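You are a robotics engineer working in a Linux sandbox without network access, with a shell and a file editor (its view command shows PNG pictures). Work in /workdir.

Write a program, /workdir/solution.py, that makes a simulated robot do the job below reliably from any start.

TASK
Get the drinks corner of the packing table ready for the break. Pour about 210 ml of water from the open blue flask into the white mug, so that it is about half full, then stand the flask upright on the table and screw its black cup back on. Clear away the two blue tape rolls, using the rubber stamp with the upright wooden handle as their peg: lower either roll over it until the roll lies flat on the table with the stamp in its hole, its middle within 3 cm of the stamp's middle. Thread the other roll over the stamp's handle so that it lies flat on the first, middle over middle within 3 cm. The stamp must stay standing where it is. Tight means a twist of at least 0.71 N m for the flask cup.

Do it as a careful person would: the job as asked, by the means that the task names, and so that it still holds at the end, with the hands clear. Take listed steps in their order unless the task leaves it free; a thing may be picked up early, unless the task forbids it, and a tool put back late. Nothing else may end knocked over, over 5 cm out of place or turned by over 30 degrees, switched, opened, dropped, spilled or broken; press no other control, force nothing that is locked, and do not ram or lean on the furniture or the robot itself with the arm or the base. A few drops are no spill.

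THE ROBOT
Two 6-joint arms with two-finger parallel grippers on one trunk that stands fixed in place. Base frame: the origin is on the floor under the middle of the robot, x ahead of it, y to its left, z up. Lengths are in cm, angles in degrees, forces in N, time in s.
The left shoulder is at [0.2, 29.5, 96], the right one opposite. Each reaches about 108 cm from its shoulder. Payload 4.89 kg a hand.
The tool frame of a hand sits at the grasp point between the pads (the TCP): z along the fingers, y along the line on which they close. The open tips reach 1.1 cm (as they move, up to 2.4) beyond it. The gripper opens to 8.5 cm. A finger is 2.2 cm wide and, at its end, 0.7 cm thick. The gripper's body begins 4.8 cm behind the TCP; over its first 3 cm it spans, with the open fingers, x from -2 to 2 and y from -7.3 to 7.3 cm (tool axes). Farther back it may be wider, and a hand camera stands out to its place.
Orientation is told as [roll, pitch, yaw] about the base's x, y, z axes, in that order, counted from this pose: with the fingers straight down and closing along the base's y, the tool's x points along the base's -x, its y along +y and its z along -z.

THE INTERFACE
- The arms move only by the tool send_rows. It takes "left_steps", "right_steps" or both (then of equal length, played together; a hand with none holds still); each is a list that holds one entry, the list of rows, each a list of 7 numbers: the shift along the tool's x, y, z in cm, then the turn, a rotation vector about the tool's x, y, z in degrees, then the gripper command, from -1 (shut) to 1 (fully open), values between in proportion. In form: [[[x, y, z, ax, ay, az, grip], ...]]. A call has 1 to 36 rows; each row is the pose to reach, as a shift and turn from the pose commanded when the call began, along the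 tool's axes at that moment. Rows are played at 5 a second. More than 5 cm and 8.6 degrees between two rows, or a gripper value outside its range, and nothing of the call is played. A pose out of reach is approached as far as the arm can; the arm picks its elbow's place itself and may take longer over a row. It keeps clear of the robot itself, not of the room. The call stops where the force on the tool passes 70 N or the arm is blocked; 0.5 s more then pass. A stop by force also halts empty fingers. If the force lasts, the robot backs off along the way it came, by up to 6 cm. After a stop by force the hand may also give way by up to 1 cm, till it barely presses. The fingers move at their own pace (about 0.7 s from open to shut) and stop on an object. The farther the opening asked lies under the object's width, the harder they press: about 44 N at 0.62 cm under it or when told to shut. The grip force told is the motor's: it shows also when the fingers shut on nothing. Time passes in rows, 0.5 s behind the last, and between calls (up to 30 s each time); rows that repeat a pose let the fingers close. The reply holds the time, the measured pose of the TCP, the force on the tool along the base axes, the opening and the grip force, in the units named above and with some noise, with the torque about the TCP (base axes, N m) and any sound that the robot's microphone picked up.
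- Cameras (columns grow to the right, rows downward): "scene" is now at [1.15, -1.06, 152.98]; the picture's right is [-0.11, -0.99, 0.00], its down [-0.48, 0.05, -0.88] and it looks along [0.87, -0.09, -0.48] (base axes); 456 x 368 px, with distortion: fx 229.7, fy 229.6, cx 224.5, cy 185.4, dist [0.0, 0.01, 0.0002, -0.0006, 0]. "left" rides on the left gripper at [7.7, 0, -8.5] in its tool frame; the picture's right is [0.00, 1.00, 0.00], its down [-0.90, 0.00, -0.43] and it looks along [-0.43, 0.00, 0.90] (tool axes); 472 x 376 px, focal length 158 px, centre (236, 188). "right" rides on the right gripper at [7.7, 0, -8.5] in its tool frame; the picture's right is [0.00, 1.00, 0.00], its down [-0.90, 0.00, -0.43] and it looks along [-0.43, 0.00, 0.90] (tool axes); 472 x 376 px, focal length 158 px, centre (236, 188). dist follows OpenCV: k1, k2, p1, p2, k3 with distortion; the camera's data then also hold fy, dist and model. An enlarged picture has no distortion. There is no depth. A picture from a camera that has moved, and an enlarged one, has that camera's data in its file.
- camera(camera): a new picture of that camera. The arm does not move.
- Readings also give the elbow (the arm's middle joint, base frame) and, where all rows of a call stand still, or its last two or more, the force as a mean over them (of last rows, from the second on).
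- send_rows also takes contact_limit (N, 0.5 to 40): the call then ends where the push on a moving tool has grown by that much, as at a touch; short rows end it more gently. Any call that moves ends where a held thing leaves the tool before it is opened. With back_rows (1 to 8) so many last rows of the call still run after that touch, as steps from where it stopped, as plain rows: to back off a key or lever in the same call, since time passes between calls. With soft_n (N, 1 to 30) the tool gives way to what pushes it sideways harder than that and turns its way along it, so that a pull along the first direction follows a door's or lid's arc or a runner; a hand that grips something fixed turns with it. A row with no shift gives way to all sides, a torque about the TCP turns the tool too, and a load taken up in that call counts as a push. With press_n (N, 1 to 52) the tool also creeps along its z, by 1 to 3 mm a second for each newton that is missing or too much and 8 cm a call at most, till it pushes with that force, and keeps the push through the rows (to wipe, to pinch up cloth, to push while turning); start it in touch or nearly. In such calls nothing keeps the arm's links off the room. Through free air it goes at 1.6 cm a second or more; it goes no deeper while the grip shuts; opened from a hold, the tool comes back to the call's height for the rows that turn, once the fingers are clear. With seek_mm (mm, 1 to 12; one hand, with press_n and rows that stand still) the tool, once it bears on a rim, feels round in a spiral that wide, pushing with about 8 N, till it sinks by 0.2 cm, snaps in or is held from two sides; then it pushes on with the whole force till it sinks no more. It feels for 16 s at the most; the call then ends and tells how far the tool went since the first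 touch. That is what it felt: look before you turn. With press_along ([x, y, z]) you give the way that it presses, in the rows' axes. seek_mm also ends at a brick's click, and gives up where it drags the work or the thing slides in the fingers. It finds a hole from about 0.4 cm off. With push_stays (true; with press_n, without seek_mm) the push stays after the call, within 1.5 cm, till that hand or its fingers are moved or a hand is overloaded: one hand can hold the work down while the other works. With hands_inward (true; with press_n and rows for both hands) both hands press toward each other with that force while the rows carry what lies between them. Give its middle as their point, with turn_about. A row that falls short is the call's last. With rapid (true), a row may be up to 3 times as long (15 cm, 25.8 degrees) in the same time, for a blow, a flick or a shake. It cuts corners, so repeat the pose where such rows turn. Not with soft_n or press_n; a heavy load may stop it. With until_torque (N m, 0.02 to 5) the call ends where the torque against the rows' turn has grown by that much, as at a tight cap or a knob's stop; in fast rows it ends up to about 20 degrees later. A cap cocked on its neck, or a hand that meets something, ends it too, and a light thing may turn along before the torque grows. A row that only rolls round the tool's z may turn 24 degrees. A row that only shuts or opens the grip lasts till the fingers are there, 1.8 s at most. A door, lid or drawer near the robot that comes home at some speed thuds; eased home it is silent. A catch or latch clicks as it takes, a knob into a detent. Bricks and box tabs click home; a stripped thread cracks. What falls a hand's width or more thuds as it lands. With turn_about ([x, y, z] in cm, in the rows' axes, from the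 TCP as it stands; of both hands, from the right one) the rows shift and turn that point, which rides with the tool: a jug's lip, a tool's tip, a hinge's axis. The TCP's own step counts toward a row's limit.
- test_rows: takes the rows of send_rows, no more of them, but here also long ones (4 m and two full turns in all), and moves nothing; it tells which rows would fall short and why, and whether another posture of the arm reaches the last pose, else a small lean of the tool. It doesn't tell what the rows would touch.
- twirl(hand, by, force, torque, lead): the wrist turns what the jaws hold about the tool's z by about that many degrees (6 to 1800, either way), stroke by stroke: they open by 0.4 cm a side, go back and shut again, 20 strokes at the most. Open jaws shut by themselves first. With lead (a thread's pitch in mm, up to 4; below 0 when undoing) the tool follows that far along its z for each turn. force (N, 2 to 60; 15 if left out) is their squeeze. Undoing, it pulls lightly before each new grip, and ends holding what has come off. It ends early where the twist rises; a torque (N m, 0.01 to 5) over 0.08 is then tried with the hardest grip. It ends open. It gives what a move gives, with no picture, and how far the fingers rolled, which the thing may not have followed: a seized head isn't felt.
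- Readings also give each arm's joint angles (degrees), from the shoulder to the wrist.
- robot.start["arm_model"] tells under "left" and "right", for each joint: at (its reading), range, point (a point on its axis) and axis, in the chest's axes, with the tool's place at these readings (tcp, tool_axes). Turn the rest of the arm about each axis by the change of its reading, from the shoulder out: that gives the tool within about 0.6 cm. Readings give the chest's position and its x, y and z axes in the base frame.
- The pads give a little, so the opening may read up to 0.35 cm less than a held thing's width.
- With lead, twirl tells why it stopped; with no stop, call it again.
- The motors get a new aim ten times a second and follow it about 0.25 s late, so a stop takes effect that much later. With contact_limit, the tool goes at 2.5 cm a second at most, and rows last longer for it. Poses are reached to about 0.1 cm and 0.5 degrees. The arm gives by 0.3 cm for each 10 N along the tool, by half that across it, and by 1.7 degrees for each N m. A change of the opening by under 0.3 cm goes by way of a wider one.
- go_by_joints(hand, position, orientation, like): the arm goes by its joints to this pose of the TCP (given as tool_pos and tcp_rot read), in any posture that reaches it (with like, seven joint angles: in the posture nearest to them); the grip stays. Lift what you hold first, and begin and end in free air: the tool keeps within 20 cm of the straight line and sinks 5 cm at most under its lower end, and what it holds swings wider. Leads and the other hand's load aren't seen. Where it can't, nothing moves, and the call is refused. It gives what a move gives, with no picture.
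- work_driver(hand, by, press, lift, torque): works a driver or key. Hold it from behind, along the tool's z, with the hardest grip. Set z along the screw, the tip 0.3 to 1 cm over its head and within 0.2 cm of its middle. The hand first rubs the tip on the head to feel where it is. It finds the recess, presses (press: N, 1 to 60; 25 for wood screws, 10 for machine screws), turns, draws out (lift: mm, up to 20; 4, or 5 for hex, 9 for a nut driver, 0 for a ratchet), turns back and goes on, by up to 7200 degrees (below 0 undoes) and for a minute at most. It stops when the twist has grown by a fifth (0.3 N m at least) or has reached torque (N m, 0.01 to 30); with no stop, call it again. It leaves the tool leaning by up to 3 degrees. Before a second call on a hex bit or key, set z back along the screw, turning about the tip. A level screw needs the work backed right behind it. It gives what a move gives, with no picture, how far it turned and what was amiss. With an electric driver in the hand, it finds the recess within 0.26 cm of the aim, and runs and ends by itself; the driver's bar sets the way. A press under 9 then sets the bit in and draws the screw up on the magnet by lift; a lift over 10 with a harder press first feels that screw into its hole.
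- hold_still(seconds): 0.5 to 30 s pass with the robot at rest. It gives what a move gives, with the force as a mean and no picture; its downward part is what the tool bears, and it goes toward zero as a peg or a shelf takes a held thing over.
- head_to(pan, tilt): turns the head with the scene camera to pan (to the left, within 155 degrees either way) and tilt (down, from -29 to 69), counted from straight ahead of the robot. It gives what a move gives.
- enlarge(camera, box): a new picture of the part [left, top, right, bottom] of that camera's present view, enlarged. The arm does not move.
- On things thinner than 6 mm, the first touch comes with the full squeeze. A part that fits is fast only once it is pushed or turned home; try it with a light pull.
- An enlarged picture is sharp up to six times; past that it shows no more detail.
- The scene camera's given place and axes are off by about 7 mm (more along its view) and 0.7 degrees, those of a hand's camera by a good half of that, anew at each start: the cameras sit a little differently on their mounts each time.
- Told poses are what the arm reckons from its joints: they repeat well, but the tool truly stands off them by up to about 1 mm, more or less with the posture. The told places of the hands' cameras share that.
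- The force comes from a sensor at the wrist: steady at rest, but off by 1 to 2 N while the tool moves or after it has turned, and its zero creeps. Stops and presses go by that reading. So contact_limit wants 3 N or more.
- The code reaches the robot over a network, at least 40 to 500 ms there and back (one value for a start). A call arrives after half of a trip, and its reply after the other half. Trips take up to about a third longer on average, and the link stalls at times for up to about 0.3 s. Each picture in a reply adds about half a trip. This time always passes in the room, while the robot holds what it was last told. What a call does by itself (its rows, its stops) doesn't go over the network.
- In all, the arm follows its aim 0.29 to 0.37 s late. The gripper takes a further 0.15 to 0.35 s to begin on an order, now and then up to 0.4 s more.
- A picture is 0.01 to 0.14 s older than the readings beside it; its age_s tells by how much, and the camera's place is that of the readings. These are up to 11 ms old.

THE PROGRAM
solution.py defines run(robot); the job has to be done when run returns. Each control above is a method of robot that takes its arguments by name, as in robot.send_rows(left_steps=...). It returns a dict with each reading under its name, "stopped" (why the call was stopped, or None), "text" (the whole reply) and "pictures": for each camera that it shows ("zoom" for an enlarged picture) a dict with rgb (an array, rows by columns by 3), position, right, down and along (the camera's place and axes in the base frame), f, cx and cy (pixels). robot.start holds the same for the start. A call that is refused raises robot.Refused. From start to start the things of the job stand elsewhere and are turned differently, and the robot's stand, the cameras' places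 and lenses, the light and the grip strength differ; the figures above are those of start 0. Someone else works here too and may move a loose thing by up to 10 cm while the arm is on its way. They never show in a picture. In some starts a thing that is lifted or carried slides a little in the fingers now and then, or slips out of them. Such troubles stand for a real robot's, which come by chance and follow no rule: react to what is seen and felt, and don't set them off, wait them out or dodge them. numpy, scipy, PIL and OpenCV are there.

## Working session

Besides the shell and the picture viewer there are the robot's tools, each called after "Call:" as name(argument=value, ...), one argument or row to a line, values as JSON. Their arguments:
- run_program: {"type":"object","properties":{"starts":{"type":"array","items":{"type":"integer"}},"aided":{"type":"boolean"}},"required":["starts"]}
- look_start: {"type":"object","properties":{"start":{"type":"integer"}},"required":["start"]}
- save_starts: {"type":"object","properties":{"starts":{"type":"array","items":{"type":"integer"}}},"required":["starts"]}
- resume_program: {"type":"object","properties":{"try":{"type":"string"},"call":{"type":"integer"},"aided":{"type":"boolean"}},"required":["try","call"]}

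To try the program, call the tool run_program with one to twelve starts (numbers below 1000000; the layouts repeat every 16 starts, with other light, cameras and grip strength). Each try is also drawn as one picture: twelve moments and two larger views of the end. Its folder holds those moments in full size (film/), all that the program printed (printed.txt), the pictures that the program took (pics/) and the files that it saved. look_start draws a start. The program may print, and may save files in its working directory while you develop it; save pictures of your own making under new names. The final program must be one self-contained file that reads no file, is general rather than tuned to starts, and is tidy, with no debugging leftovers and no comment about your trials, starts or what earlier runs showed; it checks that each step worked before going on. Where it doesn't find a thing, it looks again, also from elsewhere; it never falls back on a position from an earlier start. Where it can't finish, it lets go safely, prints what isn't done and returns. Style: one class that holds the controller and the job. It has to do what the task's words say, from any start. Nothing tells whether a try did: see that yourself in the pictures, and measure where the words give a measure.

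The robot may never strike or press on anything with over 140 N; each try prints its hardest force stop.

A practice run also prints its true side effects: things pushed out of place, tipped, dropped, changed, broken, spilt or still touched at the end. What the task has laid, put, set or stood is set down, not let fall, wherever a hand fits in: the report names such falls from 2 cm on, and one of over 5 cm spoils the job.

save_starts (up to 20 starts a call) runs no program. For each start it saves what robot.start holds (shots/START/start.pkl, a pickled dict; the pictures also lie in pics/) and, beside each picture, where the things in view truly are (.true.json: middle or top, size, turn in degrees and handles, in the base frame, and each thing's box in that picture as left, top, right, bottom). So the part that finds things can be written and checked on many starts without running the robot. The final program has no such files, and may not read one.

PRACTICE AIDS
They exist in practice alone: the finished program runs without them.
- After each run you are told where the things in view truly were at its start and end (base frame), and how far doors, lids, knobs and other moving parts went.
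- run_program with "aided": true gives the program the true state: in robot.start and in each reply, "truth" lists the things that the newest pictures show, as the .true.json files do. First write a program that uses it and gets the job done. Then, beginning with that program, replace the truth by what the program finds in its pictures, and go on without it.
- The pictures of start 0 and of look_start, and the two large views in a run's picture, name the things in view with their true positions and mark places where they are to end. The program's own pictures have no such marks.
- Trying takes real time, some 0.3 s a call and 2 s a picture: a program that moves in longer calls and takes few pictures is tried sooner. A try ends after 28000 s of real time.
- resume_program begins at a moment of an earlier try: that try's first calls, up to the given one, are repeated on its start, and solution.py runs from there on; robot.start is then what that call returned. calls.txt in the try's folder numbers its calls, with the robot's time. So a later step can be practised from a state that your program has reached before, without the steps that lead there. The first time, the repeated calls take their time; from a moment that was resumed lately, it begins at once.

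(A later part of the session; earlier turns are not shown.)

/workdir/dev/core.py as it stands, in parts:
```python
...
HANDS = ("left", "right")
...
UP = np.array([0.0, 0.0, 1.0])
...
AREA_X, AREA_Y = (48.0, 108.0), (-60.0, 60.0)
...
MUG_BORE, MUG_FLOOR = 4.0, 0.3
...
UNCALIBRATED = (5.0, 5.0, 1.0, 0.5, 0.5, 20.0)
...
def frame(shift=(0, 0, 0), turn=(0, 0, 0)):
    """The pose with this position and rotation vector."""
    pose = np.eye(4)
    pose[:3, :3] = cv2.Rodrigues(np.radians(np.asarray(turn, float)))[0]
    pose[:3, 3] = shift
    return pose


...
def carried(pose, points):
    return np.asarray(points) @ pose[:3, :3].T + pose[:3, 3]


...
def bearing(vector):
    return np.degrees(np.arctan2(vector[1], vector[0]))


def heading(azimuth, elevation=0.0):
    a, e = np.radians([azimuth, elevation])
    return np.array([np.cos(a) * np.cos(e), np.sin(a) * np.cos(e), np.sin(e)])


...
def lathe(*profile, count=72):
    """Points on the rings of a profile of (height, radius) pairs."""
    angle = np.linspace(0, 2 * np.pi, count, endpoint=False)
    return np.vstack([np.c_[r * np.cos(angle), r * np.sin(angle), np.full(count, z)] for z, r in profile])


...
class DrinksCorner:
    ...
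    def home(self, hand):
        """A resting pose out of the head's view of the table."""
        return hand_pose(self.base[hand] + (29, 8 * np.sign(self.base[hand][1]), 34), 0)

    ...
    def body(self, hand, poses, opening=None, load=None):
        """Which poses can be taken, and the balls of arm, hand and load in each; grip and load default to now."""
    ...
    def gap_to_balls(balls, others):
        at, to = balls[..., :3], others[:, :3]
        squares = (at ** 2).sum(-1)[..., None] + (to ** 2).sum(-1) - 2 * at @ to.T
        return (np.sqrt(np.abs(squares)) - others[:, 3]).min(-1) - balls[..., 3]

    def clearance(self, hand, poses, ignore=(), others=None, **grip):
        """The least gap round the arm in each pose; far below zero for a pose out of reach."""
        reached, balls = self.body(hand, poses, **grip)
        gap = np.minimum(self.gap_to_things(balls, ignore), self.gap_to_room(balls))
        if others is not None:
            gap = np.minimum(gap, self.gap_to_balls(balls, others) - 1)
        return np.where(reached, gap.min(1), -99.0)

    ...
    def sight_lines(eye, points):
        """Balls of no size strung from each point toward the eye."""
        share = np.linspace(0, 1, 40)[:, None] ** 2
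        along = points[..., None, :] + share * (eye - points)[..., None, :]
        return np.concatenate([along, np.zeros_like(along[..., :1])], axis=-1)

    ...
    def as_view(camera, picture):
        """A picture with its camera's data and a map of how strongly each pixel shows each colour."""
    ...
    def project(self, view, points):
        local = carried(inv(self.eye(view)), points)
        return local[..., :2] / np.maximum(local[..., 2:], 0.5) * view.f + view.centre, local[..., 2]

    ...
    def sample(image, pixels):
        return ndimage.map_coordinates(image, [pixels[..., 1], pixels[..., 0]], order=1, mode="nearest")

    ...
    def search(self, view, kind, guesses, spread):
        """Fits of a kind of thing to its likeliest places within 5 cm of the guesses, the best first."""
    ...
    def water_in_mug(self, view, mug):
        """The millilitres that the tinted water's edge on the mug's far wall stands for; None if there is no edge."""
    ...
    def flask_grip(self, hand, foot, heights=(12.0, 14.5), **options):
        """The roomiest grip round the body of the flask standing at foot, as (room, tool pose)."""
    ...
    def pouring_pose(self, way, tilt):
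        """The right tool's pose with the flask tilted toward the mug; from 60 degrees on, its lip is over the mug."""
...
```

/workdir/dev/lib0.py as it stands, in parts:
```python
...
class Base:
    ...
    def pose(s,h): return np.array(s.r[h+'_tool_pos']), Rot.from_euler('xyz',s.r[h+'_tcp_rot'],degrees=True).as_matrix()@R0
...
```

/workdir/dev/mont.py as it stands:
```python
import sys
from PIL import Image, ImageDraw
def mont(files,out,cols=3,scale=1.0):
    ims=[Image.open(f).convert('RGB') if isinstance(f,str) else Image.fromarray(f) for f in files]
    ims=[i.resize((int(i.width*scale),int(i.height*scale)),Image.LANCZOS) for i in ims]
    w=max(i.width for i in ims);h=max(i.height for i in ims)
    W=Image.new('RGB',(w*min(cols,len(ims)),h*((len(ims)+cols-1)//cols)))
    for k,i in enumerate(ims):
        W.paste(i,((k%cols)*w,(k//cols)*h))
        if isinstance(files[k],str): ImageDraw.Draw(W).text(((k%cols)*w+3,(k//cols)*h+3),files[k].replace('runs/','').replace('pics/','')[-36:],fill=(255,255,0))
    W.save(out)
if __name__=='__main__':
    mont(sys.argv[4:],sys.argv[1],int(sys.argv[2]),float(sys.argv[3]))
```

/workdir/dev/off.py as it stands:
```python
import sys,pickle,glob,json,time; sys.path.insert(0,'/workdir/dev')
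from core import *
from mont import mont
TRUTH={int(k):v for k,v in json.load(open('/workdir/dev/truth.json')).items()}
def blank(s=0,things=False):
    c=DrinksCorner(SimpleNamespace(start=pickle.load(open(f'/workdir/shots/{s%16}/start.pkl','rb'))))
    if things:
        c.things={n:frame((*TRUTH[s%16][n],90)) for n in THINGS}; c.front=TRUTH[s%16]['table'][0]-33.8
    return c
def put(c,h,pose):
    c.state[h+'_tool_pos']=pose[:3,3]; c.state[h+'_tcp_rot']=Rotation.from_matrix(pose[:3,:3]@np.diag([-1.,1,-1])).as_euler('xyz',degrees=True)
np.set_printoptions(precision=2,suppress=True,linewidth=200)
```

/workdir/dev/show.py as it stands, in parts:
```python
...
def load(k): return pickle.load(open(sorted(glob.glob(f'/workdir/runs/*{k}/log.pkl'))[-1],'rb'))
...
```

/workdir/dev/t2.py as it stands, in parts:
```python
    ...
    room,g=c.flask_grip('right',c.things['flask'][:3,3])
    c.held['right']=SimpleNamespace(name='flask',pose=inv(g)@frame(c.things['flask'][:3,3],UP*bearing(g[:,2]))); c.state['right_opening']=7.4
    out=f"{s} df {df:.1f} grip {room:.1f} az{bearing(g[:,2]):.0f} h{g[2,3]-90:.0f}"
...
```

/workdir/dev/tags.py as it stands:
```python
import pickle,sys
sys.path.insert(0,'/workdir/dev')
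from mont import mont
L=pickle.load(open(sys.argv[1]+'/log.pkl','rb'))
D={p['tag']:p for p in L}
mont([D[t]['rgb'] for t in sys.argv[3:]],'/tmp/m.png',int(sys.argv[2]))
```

```bash
cd /workdir && python3 - <<'E'
import pickle
for r in ('006','007','008'):
    L=pickle.load(open(f'runs/{r}_start0/log.pkl','rb'))
    print(r,' '.join(f"{p['tag']}:{p['cam'][0]}" for p in L))
E
```

```text
006 pre:r at:r lifted:r s48:s sz48:s l48:l lz48:l r48:r s50:s sz50:s l50:l lz50:l r50:r s52:s sz52:s l52:l lz52:l r52:r s54:s sz54:s l54:l lz54:l r54:r s56:s sz56:s l56:l lz56:l r56:r s58:s sz58:s l58:l lz58:l r58:r s60:s sz60:s l60:l lz60:l r60:r s62:s sz62:s l62:l lz62:l r62:r s64:s sz64:s l64:l lz64:l r64:r s66:s sz66:s l66:l lz66:l r66:r s68:s sz68:s l68:l lz68:l r68:r s70:s sz70:s l70:l lz70:l r70:r s72:s sz72:s l72:l lz72:l r72:r s74:s sz74:s l74:l lz74:l r74:r s76:s sz76:s l76:l lz76:l r76:r s78:s sz78:s l78:l lz78:l r78:r s80:s sz80:s l80:l lz80:l r80:r se:s sze:s le:l lze:l after:r
007 pre:r at:r lifted:r s76:s sz76:s l76:l lz76:l r76:r s77:s sz77:s l77:l lz77:l r77:r s78:s sz78:s l78:l lz78:l r78:r s79:s sz79:s l79:l lz79:l r79:r s80:s sz80:s l80:l lz80:l r80:r s81:s sz81:s l81:l lz81:l r81:r s82:s sz82:s l82:l lz82:l r82:r s83:s sz83:s l83:l lz83:l r83:r s84:s sz84:s l84:l lz84:l r84:r s85:s sz85:s l85:l lz85:l r85:r s86:s sz86:s l86:l lz86:l r86:r s87:s sz87:s l87:l lz87:l r87:r s88:s sz88:s l88:l lz88:l r88:r s89:s sz89:s l89:l lz89:l r89:r se:s sze:s le:l lze:l o0:r oz0:r o1:r oz1:r after:r sf:s szf:s f0:r fz0:r f1:r fz1:r f2:r fz2:r
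008 above:l held:l over:l s0:s z0:s z1:s on:l z2:s t0:l s1:s ze:s ta:l tb:l tc:l zt:s td:l te:l tf:l tg:l zs:s th:l
```

```bash
cd /workdir && python3 dev/tags.py runs/007_start0 4 s88 sz88 lz85 lz87 lz88 lz89 lze szf fz0 fz1 fz2 r88
```

```text
(no output)
```

View /tmp/m.png

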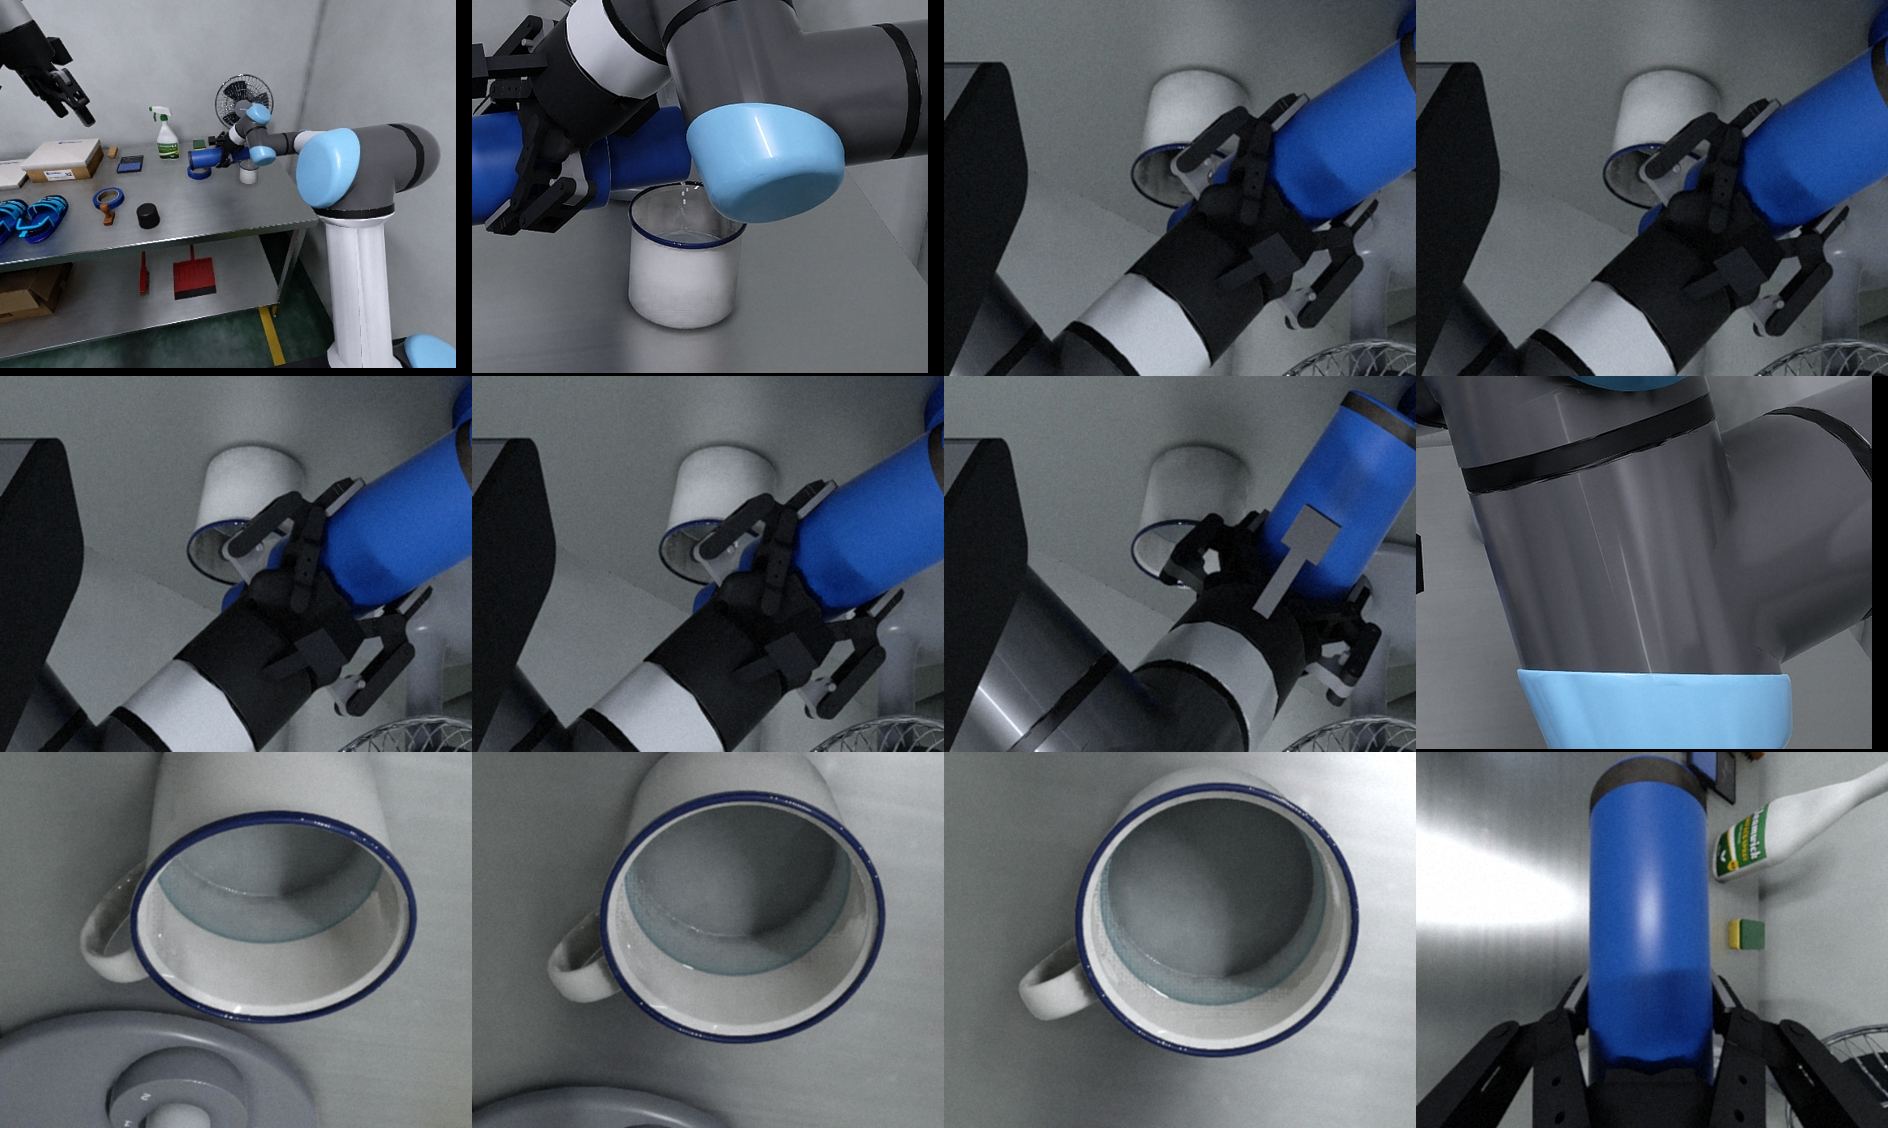

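```bash
cd /workdir/dev && cat > t3.py <<'E'
from off import *
for s in range(16):
    c=blank(s,True)
    for h in HANDS: put(c,h,c.home(h))
    f=c.front
    X,Y=np.meshgrid(np.arange(*AREA_X),np.arange(*AREA_Y),indexing='ij'); ty=TRUTH[s]['table'][1]
    c.clutter=ndimage.distance_transform_edt(~((X>f+3)&(X<f+33)&(Y>ty-3.5)))-.5
    room,g=c.flask_grip('right',c.things['flask'][:3,3])
    c.held['right']=SimpleNamespace(name='flask',pose=inv(g)@frame(c.things['flask'][:3,3],UP*bearing(g[:,2]))); c.state['right_opening']=7.4
    mug=c.things['mug'][:3,3]; eye=np.array([1.5,0,152.5])
    print(s,mug[:2],g[2,3])
    for side,spin in product((1,-1),(12,22,32,45)):
        out=''
        for az in range(-180,-9,10):
            way=SimpleNamespace(side=side,spin=spin,azimuth=side*az)
            P=[c.pouring_pose(way,t) for t in (0,25,45,60,70,78,94,87)]
            room=c.clearance('right',P,ignore=['mug']).min()
            if room<.6: continue
            balls=c.body('right',P)[1]
            wall=np.array([mug+MUG_BORE*heading(bearing(mug-eye)+a)+h*UP for a,h in product((-40,-20,0,20,40),(3.5,4.7))])
            gap=c.gap_to_balls(c.sight_lines(eye,wall),balls[-1]).min(1)
            out+=f" {side*az}:{room:.0f}/{np.median(gap):.0f}"
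        if out: print('   ',side,spin,out)
E
python3 t3.py
```

```text
0 [ 82.11 -27.34] 102.0
    1 12  -70:9/-3 -60:11/-3 -20:11/-2 -10:9/-2
    1 22  -110:1/-1 -100:2/-4 -90:3/-2 -80:6/-2 -70:9/-2 -60:11/-3 -20:12/-2 -10:10/-2
    1 32  -110:1/-2 -100:2/-3 -90:3/-1 -80:6/-0 -70:9/-1 -60:11/-1 -50:12/-1 -40:13/-1 -30:13/-2 -20:13/-2 -10:12/-2
    1 45  -110:1/-4 -100:2/-4 -90:3/-1 -80:6/1 -70:9/2 -60:11/-0 -50:12/-1 -40:13/-0 -30:13/-2 -20:13/-2 -10:12/-2
    -1 12  70:11/-1 20:13/-3 10:13/-2
    -1 22  110:1/5 100:5/5 90:9/4 80:10/2 70:11/-2 60:12/-4 20:13/-2 10:13/-2
    -1 32  110:1/5 100:5/5 90:9/5 80:10/3 70:11/1 60:12/-2 50:12/-2 40:13/-4 30:13/-1 20:13/-2 10:13/-1
    -1 45  110:1/5 100:5/5 90:9/5 80:10/4 70:11/2 60:12/0 50:12/-1 40:13/0 30:13/1 20:13/-0 10:12/-1
1 [ 78.86 -31.84] 102.0
    1 12  -70:10/-3 -20:7/-2 -10:5/-2
    1 22  -110:2/-3 -100:2/-4 -90:4/-2 -80:7/-2 -70:10/-3 -60:13/-2 -30:10/-2 -20:8/-2 -10:6/-2
    1 32  -110:2/-2 -100:2/-3 -90:4/-0 -80:7/-0 -70:10/-1 -60:13/-2 -50:15/-1 -40:14/-1 -30:12/-2 -20:10/-2 -10:8/-2
    1 45  -110:2/-4 -100:2/-3 -90:4/-0 -80:7/1 -70:10/1 -60:13/-0 -50:15/-1 -40:16/-1 -30:14/-2 -20:12/-2 -10:10/-2
    -1 12  60:15/-2 20:15/-3 10:14/-2
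    -1 22  110:4/5 100:7/5 90:10/5 80:14/3 70:14/-1 60:15/-4 20:17/-3 10:16/-2
    -1 32  110:4/5 100:7/5 90:9/5 80:13/4 70:14/1 60:15/-1 50:15/-2 40:16/-3 30:16/-1 20:17/-1 10:16/-2
    -1 45  110:3/5 100:5/5 90:8/5 80:11/4 70:14/3 60:15/1 50:15/-1 40:16/-0 30:16/1 20:17/0 10:15/-1
2 [ 83.82 -35.26] 102.0
    1 12  -70:11/-3 -20:3/-2 -10:2/-2
    1 22  -110:2/-2 -100:3/-3 -90:5/-2 -80:8/-2 -70:11/-2 -30:7/-3 -20:5/-2 -10:3/-2
    1 32  -110:2/-2 -100:3/-3 -90:5/0 -80:8/0 -70:11/-1 -60:12/-1 -50:13/-1 -40:11/-1 -30:9/-3 -20:7/-2 -10:5/-2
    1 45  -110:2/-4 -100:3/-3 -90:5/-0 -80:8/1 -70:11/1 -60:12/-0 -50:14/-0 -40:13/-1 -30:11/-3 -20:9/-2 -10:6/-2
    -1 12  60:14/-3 10:15/-3
    -1 22  110:2/5 100:4/5 90:7/5 80:11/3 70:12/-0 60:14/-3 20:17/-2 10:17/-2
    -1 32  110:1/5 100:4/5 90:6/5 80:10/4 70:12/2 60:14/-1 50:15/-2 40:16/-3 30:16/-1 20:17/-1 10:16/-1
    -1 45  100:2/5 90:5/5 80:8/4 70:11/3 60:14/1 50:15/-1 40:16/-0 30:16/1 20:17/0 10:15/-0
3 [ 64.08 -41.02] 102.0
    1 12  -170:3/-4 -160:4/-4 -120:4/-1 -110:7/-1 -100:10/-2 -90:13/-2 -80:15/-3 -40:5/-2 -30:2/-2
    1 22  -180:3/-1 -170:3/-2 -160:4/-4 -150:6/-3 -140:4/-0 -130:4/0 -120:4/-3 -110:7/-4 -100:10/-3 -90:13/-3 -80:15/-3 -40:6/-2 -30:3/-2 -20:1/-1
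    1 32  -180:3/1 -170:3/0 -160:4/-2 -150:6/-4 -140:4/-3 -130:4/-1 -120:4/-2 -110:7/-2 -100:10/-1 -90:13/-2 -80:15/-2 -70:15/-2 -60:13/-2 -50:11/-2 -40:8/-2 -30:5/-2 -20:3/-1 -10:1/-0
    1 45  -180:3/3 -170:3/3 -160:4/1 -150:6/-1 -140:4/-2 -130:4/-3 -120:4/-2 -110:7/-1 -100:10/0 -90:13/1 -80:15/-0 -70:15/-1 -60:14/-1 -50:12/-1 -40:10/-2 -30:8/-2 -20:6/-1 -10:4/-0
    -1 12  110:1/5 100:3/5 90:5/5 80:5/4 70:6/3 60:8/1 50:11/-1 10:19/-3
    -1 22  110:1/5 100:3/5 90:5/5 80:5/4 70:6/3 60:8/-1 50:11/-4 20:21/-3 10:22/-3
    -1 32  100:3/5 90:5/5 80:5/4 70:6/4 60:8/1 50:11/-2 40:14/-3 30:17/-3 20:21/-2 10:25/-2
    -1 45  100:1/5 90:4/5 80:5/4 70:6/4 60:8/3 50:11/2 40:14/-0 30:17/-1 20:21/1 10:25/-0
4 [ 65.71 -23.95] 102.0
    1 12  -160:5/-4 -150:3/-3 -140:4/-2 -130:5/1 -120:8/2 -110:5/1 -100:3/-0 -90:3/-1 -80:5/-2 -70:8/-2 -60:12/-2 -20:14/-2 -10:12/-1
    1 22  -170:7/-0 -160:5/-2 -150:3/-4 -140:4/-3 -130:5/-1 -120:8/1 -110:5/-2 -100:3/-3 -90:3/-3 -80:5/-3 -70:8/-3 -60:12/-3 -20:15/-2 -10:14/-1
    1 32  -170:7/2 -160:5/0 -150:3/-1 -140:4/-3 -130:5/-3 -120:8/-1 -110:5/-1 -100:3/-3 -90:3/-2 -80:5/-2 -70:8/-3 -60:12/-3 -50:16/-3 -40:20/-2 -30:19/-2 -20:17/-2 -10:16/-1
    1 45  -160:5/3 -150:3/1 -140:4/-1 -130:5/-2 -120:8/-3 -110:5/-2 -100:3/-2 -90:3/-1 -80:5/1 -70:8/-0 -60:12/-2 -50:16/-2 -40:20/-2 -30:21/-2 -20:19/-2 -10:17/-1
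    -1 12  170:7/5 160:8/5 150:9/5 130:9/5 120:11/4 110:12/4 100:15/4 90:18/4 80:21/3 70:23/1 30:17/-2 20:14/-2 10:11/-1
    -1 22  180:6/5 170:7/5 160:8/5 150:9/5 140:9/5 130:9/5 120:11/4 110:12/4 100:15/4 90:18/4 80:21/2 70:23/-1 30:19/-3 20:16/-3 10:14/-2
    -1 32  180:6/5 170:7/5 160:8/5 150:9/5 140:9/5 130:9/5 120:10/4 110:12/4 100:14/4 90:17/4 80:20/2 70:23/-1 60:25/-3 50:25/-3 40:24/-4 30:22/-3 20:19/-3 10:18/-3
    -1 45  180:6/5 170:7/5 160:8/5 150:9/5 140:8/5 130:9/5 120:9/4 110:11/4 100:13/4 90:15/4 80:18/4 70:21/3 60:25/1 50:25/0 40:24/-1 30:24/-0 20:24/-2 10:23/-2
5 [ 60.03 -28.67] 102.0
    1 12  -160:8/-4 -150:9/-3 -130:6/1 -120:6/2 -110:9/1 -100:12/-0 -90:12/-1 -80:14/-1 -70:16/-1 -30:13/-1 -20:10/-1 -10:9/-1
    1 22  -170:7/-0 -160:8/-3 -150:9/-4 -140:7/-2 -130:6/0 -120:6/0 -110:9/-2 -100:12/-3 -90:12/-3 -80:14/-3 -70:16/-3 -60:20/-2 -30:14/-1 -20:12/-1 -10:10/-1
    1 32  -180:7/3 -170:7/2 -160:8/-0 -150:9/-2 -140:7/-3 -130:6/-2 -120:6/-1 -110:9/-3 -100:12/-3 -90:12/-3 -80:14/-3 -70:16/-3 -60:20/-3 -50:20/-2 -40:18/-1 -30:15/-1 -20:14/-1 -10:12/-1
    1 45  -170:7/4 -160:8/2 -150:9/-0 -140:7/-2 -130:6/-3 -120:6/-2 -110:9/-2 -100:12/-2 -90:12/-0 -80:14/-0 -70:16/-2 -60:20/-2 -50:21/-2 -40:19/-2 -30:17/-1 -20:16/-1 -10:14/-1
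    -1 12  160:6/5 150:6/5 140:6/5 130:7/4 120:8/4 110:10/4 100:12/4 90:15/4 80:18/4 70:19/3 20:21/-1 10:18/-1
    -1 22  170:7/5 160:6/5 150:6/5 140:6/5 130:7/4 120:8/4 110:10/4 100:12/4 90:15/4 80:18/3 70:19/1 60:21/-2 30:23/-4 20:23/-3 10:21/-2
    -1 32  180:7/4 170:7/5 160:6/5 150:6/5 140:6/5 130:7/4 120:8/4 110:10/4 100:12/4 90:14/4 80:17/3 70:19/1 60:21/-3 50:23/-3 40:24/-3 30:23/-3 20:23/-3 10:24/-3
    -1 45  170:7/5 160:6/5 150:5/5 140:5/5 130:6/4 120:7/4 110:9/4 100:11/4 90:13/4 80:16/4 70:19/3 60:21/2 50:23/0 40:24/-0 30:23/-0 20:22/-1 10:23/-2
6 [ 83.59 -43.04] 102.0
    1 12  -80:4/-3
    1 22  -100:3/-2 -90:3/-1 -80:4/-2 -70:6/-2
    1 32  -100:3/-2 -90:3/0 -80:4/0 -70:6/-1 -60:9/-1 -50:7/-1 -40:4/-2 -30:2/-2
    1 45  -100:3/-2 -90:3/0 -80:4/1 -70:6/-0 -60:9/-0 -50:8/-0 -40:6/-2 -30:4/-2 -20:3/-2
    -1 12  60:6/-3 50:9/-4 10:12/-3
    -1 22  90:1/5 80:3/5 70:4/1 60:6/-2 50:9/-2 10:12/-2
    -1 32  80:3/5 70:4/3 60:6/1 50:9/-2 40:11/-2 30:12/-3 20:12/-0 10:11/-1
    -1 45  80:2/5 70:4/3 60:6/1 50:9/-0 40:11/-1 30:12/1 20:12/1 10:10/-0
7 [ 71.48 -36.72] 102.0
    1 12  -80:4/-3 -70:7/-3 -30:5/-2 -20:2/-2 -10:1/-1
    1 22  -140:1/-2 -130:4/0 -120:2/-1 -110:2/-4 -100:2/-3 -90:2/-3 -80:4/-3 -70:7/-3 -30:6/-2 -20:4/-2 -10:2/-1
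    1 32  -140:1/-4 -130:4/-2 -120:2/-1 -110:2/-3 -100:2/-2 -90:2/-1 -80:4/-1 -70:7/-2 -60:9/-2 -50:12/-2 -40:11/-2 -30:8/-2 -20:6/-2 -10:4/-1
    1 45  -140:1/-1 -130:4/-3 -120:2/-3 -110:2/-3 -100:2/-1 -90:2/1 -80:4/1 -70:7/-0 -60:9/-1 -50:12/-1 -40:12/-2 -30:10/-2 -20:9/-2 -10:7/-1
    -1 12  60:12/-1 10:12/-2
    -1 22  110:2/5 100:5/5 90:7/5 80:10/4 70:11/1 60:12/-2 20:17/-3 10:15/-3
    -1 32  110:2/5 100:4/5 90:7/5 80:10/4 70:11/2 60:12/-0 50:15/-2 40:18/-3 30:20/-4 20:19/-2 10:19/-2
    -1 45  110:1/5 100:3/5 90:5/5 80:8/4 70:11/4 60:12/2 50:15/0 40:18/-1 30:20/-0 20:19/1 10:19/-0
8 [ 70.25 -41.31] 102.0
    1 12  -180:2/-5 -170:2/-5 -160:3/-4 -110:5/-2 -100:7/-3 -90:11/-3 -80:15/-3 -30:1/-2
    1 22  -180:2/-3 -170:2/-3 -160:3/-4 -150:5/-3 -140:4/-1 -130:3/0 -120:3/-2 -110:5/-4 -100:7/-3 -90:11/-3 -80:15/-3 -70:13/-3 -40:6/-2 -30:3/-2
    1 32  -180:2/-1 -170:2/-0 -160:3/-1 -150:5/-3 -140:4/-3 -130:3/-2 -120:3/-2 -110:5/-3 -100:7/-1 -90:11/-1 -80:15/-1 -70:14/-2 -60:12/-2 -50:10/-1 -40:7/-2 -30:4/-2 -20:2/-2 -10:1/-0
    1 45  -170:2/2 -160:3/2 -150:5/0 -140:4/-1 -130:3/-3 -120:3/-3 -110:5/-2 -100:7/-0 -90:11/1 -80:15/1 -70:15/-0 -60:13/-1 -50:11/-1 -40:9/-2 -30:7/-2 -20:5/-2 -10:3/-0
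    -1 12  100:1/5 90:4/5 80:5/4 70:6/3 60:8/-0 50:10/-2 10:19/-3
    -1 22  100:1/5 90:4/5 80:5/4 70:6/2 60:8/-1 50:10/-4 10:22/-3
    -1 32  100:1/5 90:3/5 80:5/4 70:6/3 60:8/1 50:10/-1 40:13/-3 30:17/-4 20:20/-1 10:25/-2
    -1 45  90:2/5 80:5/4 70:6/4 60:8/3 50:10/1 40:13/-1 30:17/-1 20:20/1 10:25/-0
9 [ 57.74 -39.16] 102.0
    1 12  -170:10/-3 -160:11/-4 -140:13/0 -130:13/1 -120:15/0 -110:17/-0 -100:18/-1 -90:18/-2 -80:17/-2 -40:7/-2 -30:4/-2 -20:2/-1
    1 22  -180:9/-0 -170:10/-2 -160:11/-4 -150:12/-3 -140:13/-0 -130:13/0 -120:15/-3 -110:17/-3 -100:18/-3 -90:18/-3 -80:18/-3 -40:9/-2 -30:6/-2 -20:3/-1 -10:2/-0
    1 32  -180:9/2 -170:10/-0 -160:11/-2 -150:12/-3 -140:13/-2 -130:13/-1 -120:15/-2 -110:17/-3 -100:18/-2 -90:18/-2 -80:19/-3 -70:17/-3 -60:16/-2 -50:13/-2 -40:10/-2 -30:8/-2 -20:5/-1 -10:4/-0
    1 45  -180:9/4 -170:10/2 -160:11/1 -150:12/-2 -140:13/-3 -130:13/-3 -120:15/-2 -110:17/-1 -100:18/0 -90:18/0 -80:19/-1 -70:18/-2 -60:16/-2 -50:14/-2 -40:12/-2 -30:10/-2 -20:8/-1 -10:7/-0
    -1 12  120:2/5 110:4/5 100:6/4 90:7/4 80:7/4 70:8/4 60:10/2 10:23/-2
    -1 22  120:2/5 110:4/5 100:6/4 90:7/4 80:7/4 70:8/3 60:10/0 50:12/-3 20:23/-3 10:23/-3
    -1 32  120:1/5 110:3/5 100:6/4 90:7/4 80:7/4 70:8/4 60:10/1 50:12/-2 40:15/-3 30:19/-3 20:23/-3 10:23/-3
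    -1 45  110:2/5 100:5/4 90:7/4 80:7/4 70:8/4 60:10/3 50:12/2 40:15/0 30:19/-1 20:23/0 10:23/-1
10 [ 71.02 -21.85] 102.0
    1 12  -140:2/-2 -10:14/-2
    1 22  -140:2/-4 -130:3/-2 -120:4/1 -110:6/-1 -100:5/-4 -90:1/-3 -20:15/-2 -10:16/-2
    1 32  -140:2/-2 -130:3/-3 -120:4/-2 -110:6/-1 -100:5/-2 -90:1/-2 -50:4/-3 -40:8/-2 -30:12/-1 -20:15/-2 -10:17/-2
    1 45  -140:2/0 -130:3/-2 -120:4/-3 -110:6/-3 -100:5/-2 -90:1/-1 -50:4/-1 -40:8/-2 -30:12/-1 -20:15/-2 -10:18/-2
    -1 12  80:20/2 70:19/-0 30:8/-2 20:7/-2 10:6/-1
    -1 22  140:2/5 130:5/5 120:8/5 110:12/5 100:16/4 90:19/4 80:20/1 70:21/-3 30:12/-3 20:11/-3 10:10/-2
    -1 32  140:2/5 130:5/5 120:8/5 110:12/5 100:15/4 90:18/4 80:20/2 70:21/-1 60:20/-2 50:18/-3 40:17/-4 30:15/-2 20:14/-3 10:14/-2
    -1 45  140:2/5 130:5/5 120:8/5 110:12/5 100:14/4 90:16/4 80:19/4 70:21/2 60:21/1 50:21/-1 40:21/-0 30:20/-0 20:19/-1 10:17/-2
11 [ 71.8  -20.92] 102.0
    1 12  -140:1/-2 -10:14/-2
    1 22  -140:1/-4 -130:4/-2 -120:6/1 -110:6/-1 -100:6/-4 -90:2/-3 -20:14/-2 -10:14/-2
    1 32  -140:1/-2 -130:4/-3 -120:6/-2 -110:6/-1 -100:6/-2 -90:2/-2 -50:3/-3 -40:7/-2 -30:11/-1 -20:14/-2 -10:14/-2
    1 45  -140:1/0 -130:4/-1 -120:6/-3 -110:6/-3 -100:6/-2 -90:2/-1 -50:3/-1 -40:7/-2 -30:11/-1 -20:14/-2 -10:14/-2
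    -1 12  80:9/2 70:10/-0 30:8/-2 20:6/-2 10:6/-2
    -1 22  140:1/5 130:3/5 120:4/5 110:5/5 100:6/4 90:8/4 80:9/1 70:10/-3 30:11/-3 20:10/-3 10:10/-2
    -1 32  140:1/5 130:3/5 120:4/5 110:5/5 100:6/4 90:8/4 80:9/1 70:10/-1 60:11/-2 50:12/-3 40:12/-4 30:13/-2 20:13/-3 10:13/-2
    -1 45  140:1/5 130:3/5 120:4/5 110:5/5 100:6/4 90:8/4 80:9/4 70:10/2 60:11/1 50:12/-1 40:12/-0 30:13/-0 20:13/-1 10:13/-2
12 [ 79.52 -30.89] 102.0
    1 12  -70:13/-3 -20:7/-2 -10:6/-2
    1 22  -110:3/-2 -100:6/-4 -90:10/-2 -80:13/-2 -70:13/-3 -60:13/-2 -30:11/-2 -20:9/-2 -10:7/-2
    1 32  -110:3/-2 -100:6/-3 -90:10/-1 -80:13/-0 -70:13/-1 -60:13/-2 -50:15/-1 -40:15/-1 -30:13/-2 -20:11/-2 -10:9/-2
    1 45  -110:3/-4 -100:6/-3 -90:10/-0 -80:13/1 -70:13/1 -60:13/-0 -50:15/-1 -40:15/-1 -30:15/-2 -20:13/-2 -10:10/-2
    -1 12  60:14/-2 20:16/-3 10:16/-2
    -1 22  110:3/5 100:7/5 90:11/5 80:13/2 70:14/-1 60:14/-4 20:16/-3 10:16/-2
    -1 32  110:3/5 100:7/5 90:10/5 80:13/4 70:14/1 60:14/-1 50:15/-2 40:15/-4 30:16/-1 20:16/-1 10:15/-2
    -1 45  110:3/5 100:6/5 90:9/5 80:12/4 70:14/3 60:14/1 50:15/-1 40:15/-0 30:16/1 20:16/-0 10:14/-1
13 [ 67.79 -26.19] 102.0
    1 12  -160:1/-4 -150:2/-3 -100:8/-1 -90:6/-1 -80:5/-2 -70:7/-2 -60:10/-2 -20:12/-2 -10:10/-2
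    1 22  -160:1/-2 -150:2/-4 -140:2/-3 -130:3/-1 -120:5/1 -110:8/-2 -100:8/-4 -90:6/-3 -80:5/-3 -70:7/-3 -60:10/-3 -30:16/-2 -20:13/-2 -10:12/-2
    1 32  -160:1/0 -150:2/-2 -140:2/-3 -130:3/-3 -120:5/-1 -110:8/-1 -100:8/-2 -90:6/-2 -80:5/-2 -70:7/-2 -60:10/-3 -50:13/-2 -40:17/-2 -30:17/-2 -20:15/-2 -10:14/-2
    1 45  -160:1/3 -150:2/1 -140:2/-1 -130:3/-2 -120:5/-3 -110:8/-2 -100:8/-2 -90:6/-0 -80:5/1 -70:7/-0 -60:10/-1 -50:13/-2 -40:17/-2 -30:19/-2 -20:17/-2 -10:15/-2
    -1 12  160:1/5 150:2/5 100:13/4 90:16/4 80:19/3 70:21/1 20:12/-2 10:11/-2
    -1 22  160:1/5 150:2/5 140:5/5 130:8/5 120:9/5 110:11/5 100:13/4 90:16/4 80:19/2 70:21/-1 60:23/-4 30:18/-3 20:16/-3 10:14/-2
    -1 32  160:1/5 150:2/5 140:5/5 130:7/5 120:8/5 110:10/5 100:12/4 90:15/4 80:18/3 70:21/-0 60:23/-2 50:24/-3 40:23/-3 30:21/-2 20:19/-3 10:18/-3
    -1 45  160:1/5 150:2/5 140:5/5 130:7/5 120:7/5 110:9/5 100:11/4 90:13/4 80:16/4 70:20/3 60:23/1 50:24/0 40:25/-1 30:25/0 20:24/-1 10:23/-2
14 [ 61.8  -29.91] 102.0
    1 12  -160:7/-4 -150:4/-3 -130:3/1 -120:3/2 -110:5/0 -100:9/-0 -90:9/-1 -80:10/-2 -70:12/-2 -30:11/-2 -20:9/-2 -10:7/-1
    1 22  -170:6/-1 -160:7/-3 -150:4/-4 -140:3/-2 -130:3/0 -120:3/-0 -110:5/-3 -100:9/-3 -90:9/-3 -80:10/-3 -70:12/-3 -30:13/-2 -20:11/-2 -10:9/-1
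    1 32  -180:5/3 -170:6/2 -160:7/-0 -150:4/-2 -140:3/-3 -130:3/-2 -120:3/-1 -110:5/-3 -100:9/-3 -90:9/-2 -80:10/-3 -70:12/-3 -60:16/-3 -50:19/-2 -40:17/-1 -30:14/-2 -20:12/-2 -10:11/-1
    1 45  -180:5/4 -170:6/4 -160:7/2 -150:4/0 -140:3/-2 -130:3/-3 -120:3/-2 -110:5/-2 -100:9/-1 -90:9/0 -80:10/-0 -70:12/-1 -60:16/-2 -50:20/-2 -40:18/-2 -30:16/-2 -20:15/-2 -10:13/-1
    -1 12  160:5/5 150:5/5 140:5/5 130:6/5 120:7/4 110:9/4 100:11/4 90:14/4 80:16/4 70:18/2 20:17/-2 10:15/-1
    -1 22  170:6/5 160:5/5 150:5/5 140:5/5 130:6/5 120:7/4 110:9/4 100:11/4 90:14/4 80:16/4 70:18/1 60:19/-2 30:22/-4 20:20/-3 10:18/-2
    -1 32  170:6/5 160:5/5 150:5/5 140:5/5 130:5/5 120:7/4 110:8/4 100:11/4 90:13/4 80:16/4 70:18/1 60:19/-2 50:22/-3 40:24/-3 30:23/-3 20:23/-3 10:21/-3
    -1 45  170:6/5 160:5/5 150:4/5 140:4/5 130:5/5 120:6/4 110:7/4 100:9/4 90:12/4 80:15/4 70:18/3 60:19/2 50:22/0 40:24/-0 30:23/-0 20:23/-1 10:23/-2
15 [ 85.59 -25.29] 102.0
    1 12  -60:5/-3 -10:10/-3
    1 22  -100:1/-3 -90:2/-2 -80:3/-2 -70:4/-2 -60:5/-2 -20:10/-2 -10:10/-3
    1 32  -100:1/-3 -90:2/-2 -80:3/-0 -70:4/-0 -60:5/-1 -50:7/-1 -40:9/-1 -30:10/-2 -20:10/-2 -10:9/-3
    1 45  -100:1/-4 -90:2/-2 -80:3/1 -70:4/1 -60:5/0 -50:7/-0 -40:9/-1 -30:10/-2 -20:10/-2 -10:8/-3
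    -1 12  70:8/-2 20:10/-3
    -1 22  100:1/5 90:5/4 80:7/1 70:8/-2 60:8/-3 30:10/-2 20:10/-2 10:10/-2
    -1 32  100:1/5 90:5/5 80:7/3 70:8/0 60:8/-2 50:9/-2 40:9/-3 30:10/-1 20:10/-1 10:9/-1
    -1 45  100:1/5 90:5/5 80:7/4 70:8/2 60:8/-0 50:9/-1 40:9/1 30:10/1 20:10/-0 10:8/-0
```

```bash
cd /workdir/dev && cat > t4.py <<'E'
from off import *
import core
c=blank(0,True); D={p['tag']:p for p in pickle.load(open('/workdir/runs/007_start0/log.pkl','rb'))}
ims=[]
for tag in ('fz0','fz1','fz2'):
    v=c.as_view('right',D[tag]); f=c.search(v,'mug',[c.things['mug']],UNCALIBRATED)[0]
    print(tag,f.pose[:3,3],f.support, c.water_in_mug(v,f.pose),c.debug_level)
    eye=carried(inv(f.pose),c.eye(v)[:3,3])
    L=np.log(v.rgb+10); tint=L[...,1]-L[...,0]-.3*L[...,1]
    best=[]
    for r in np.arange(3.5,4.3,.025):
        for z in np.arange(3.5,6,.025):
            W=np.array([heading(bearing(-eye)+a) for a in range(-80,81,3)])
            a=c.sample(tint,c.project(v,carried(f.pose,W*(r-.06)+z*UP))[0])-c.sample(tint,c.project(v,carried(f.pose,W*(r+.06)+z*UP))[0])
            best.append((np.clip(a,-.1,.1).mean(),r,z))
    print(np.array(sorted(best)[-3:]))
    _,r,z=max(best)
    im=cv2.resize(D[tag]['rgb'],None,fx=1.5,fy=1.5); im=np.clip(im*1.5,0,255).astype(np.uint8)
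    for pr,col in (((z,r),(255,0,0)),((7.8,4.28),(255,255,0)),((.3,3.7),(0,255,0)),((0.5,4.15),(255,0,255))):
        for q in c.project(v,carried(f.pose,lathe(pr,count=36)))[0]: cv2.circle(im,tuple(int(round(x*1.5+.25)) for x in q),1,col,-1)
    ims.append(im)
mont(ims,'/tmp/m.png',3)
E
python3 t4.py
```

```text
fz0 [ 81.96 -27.79  90.7 ] 0.9071428571428571 202.54679994282432 (np.float64(0.09714982986450195), np.float64(4.300000000000003))
[[0.1  3.95 4.4 ]
 [0.1  3.97 4.32]
 [0.1  3.97 4.35]]
fz1 [ 82.11 -27.81  90.82] 0.9571428571428572 198.04332947538188 (np.float64(0.08842828538682726), np.float64(4.220000000000003))
[[0.1  3.95 4.3 ]
 [0.1  3.95 4.32]
 [0.1  3.97 4.25]]
fz2 [ 82.25 -27.76  90.86] 0.9642857142857143 190.15385808907385 (np.float64(0.07035613943029333), np.float64(4.060000000000003))
[[0.1  3.85 4.42]
 [0.1  3.9  4.27]
 [0.1  3.87 4.35]]
```

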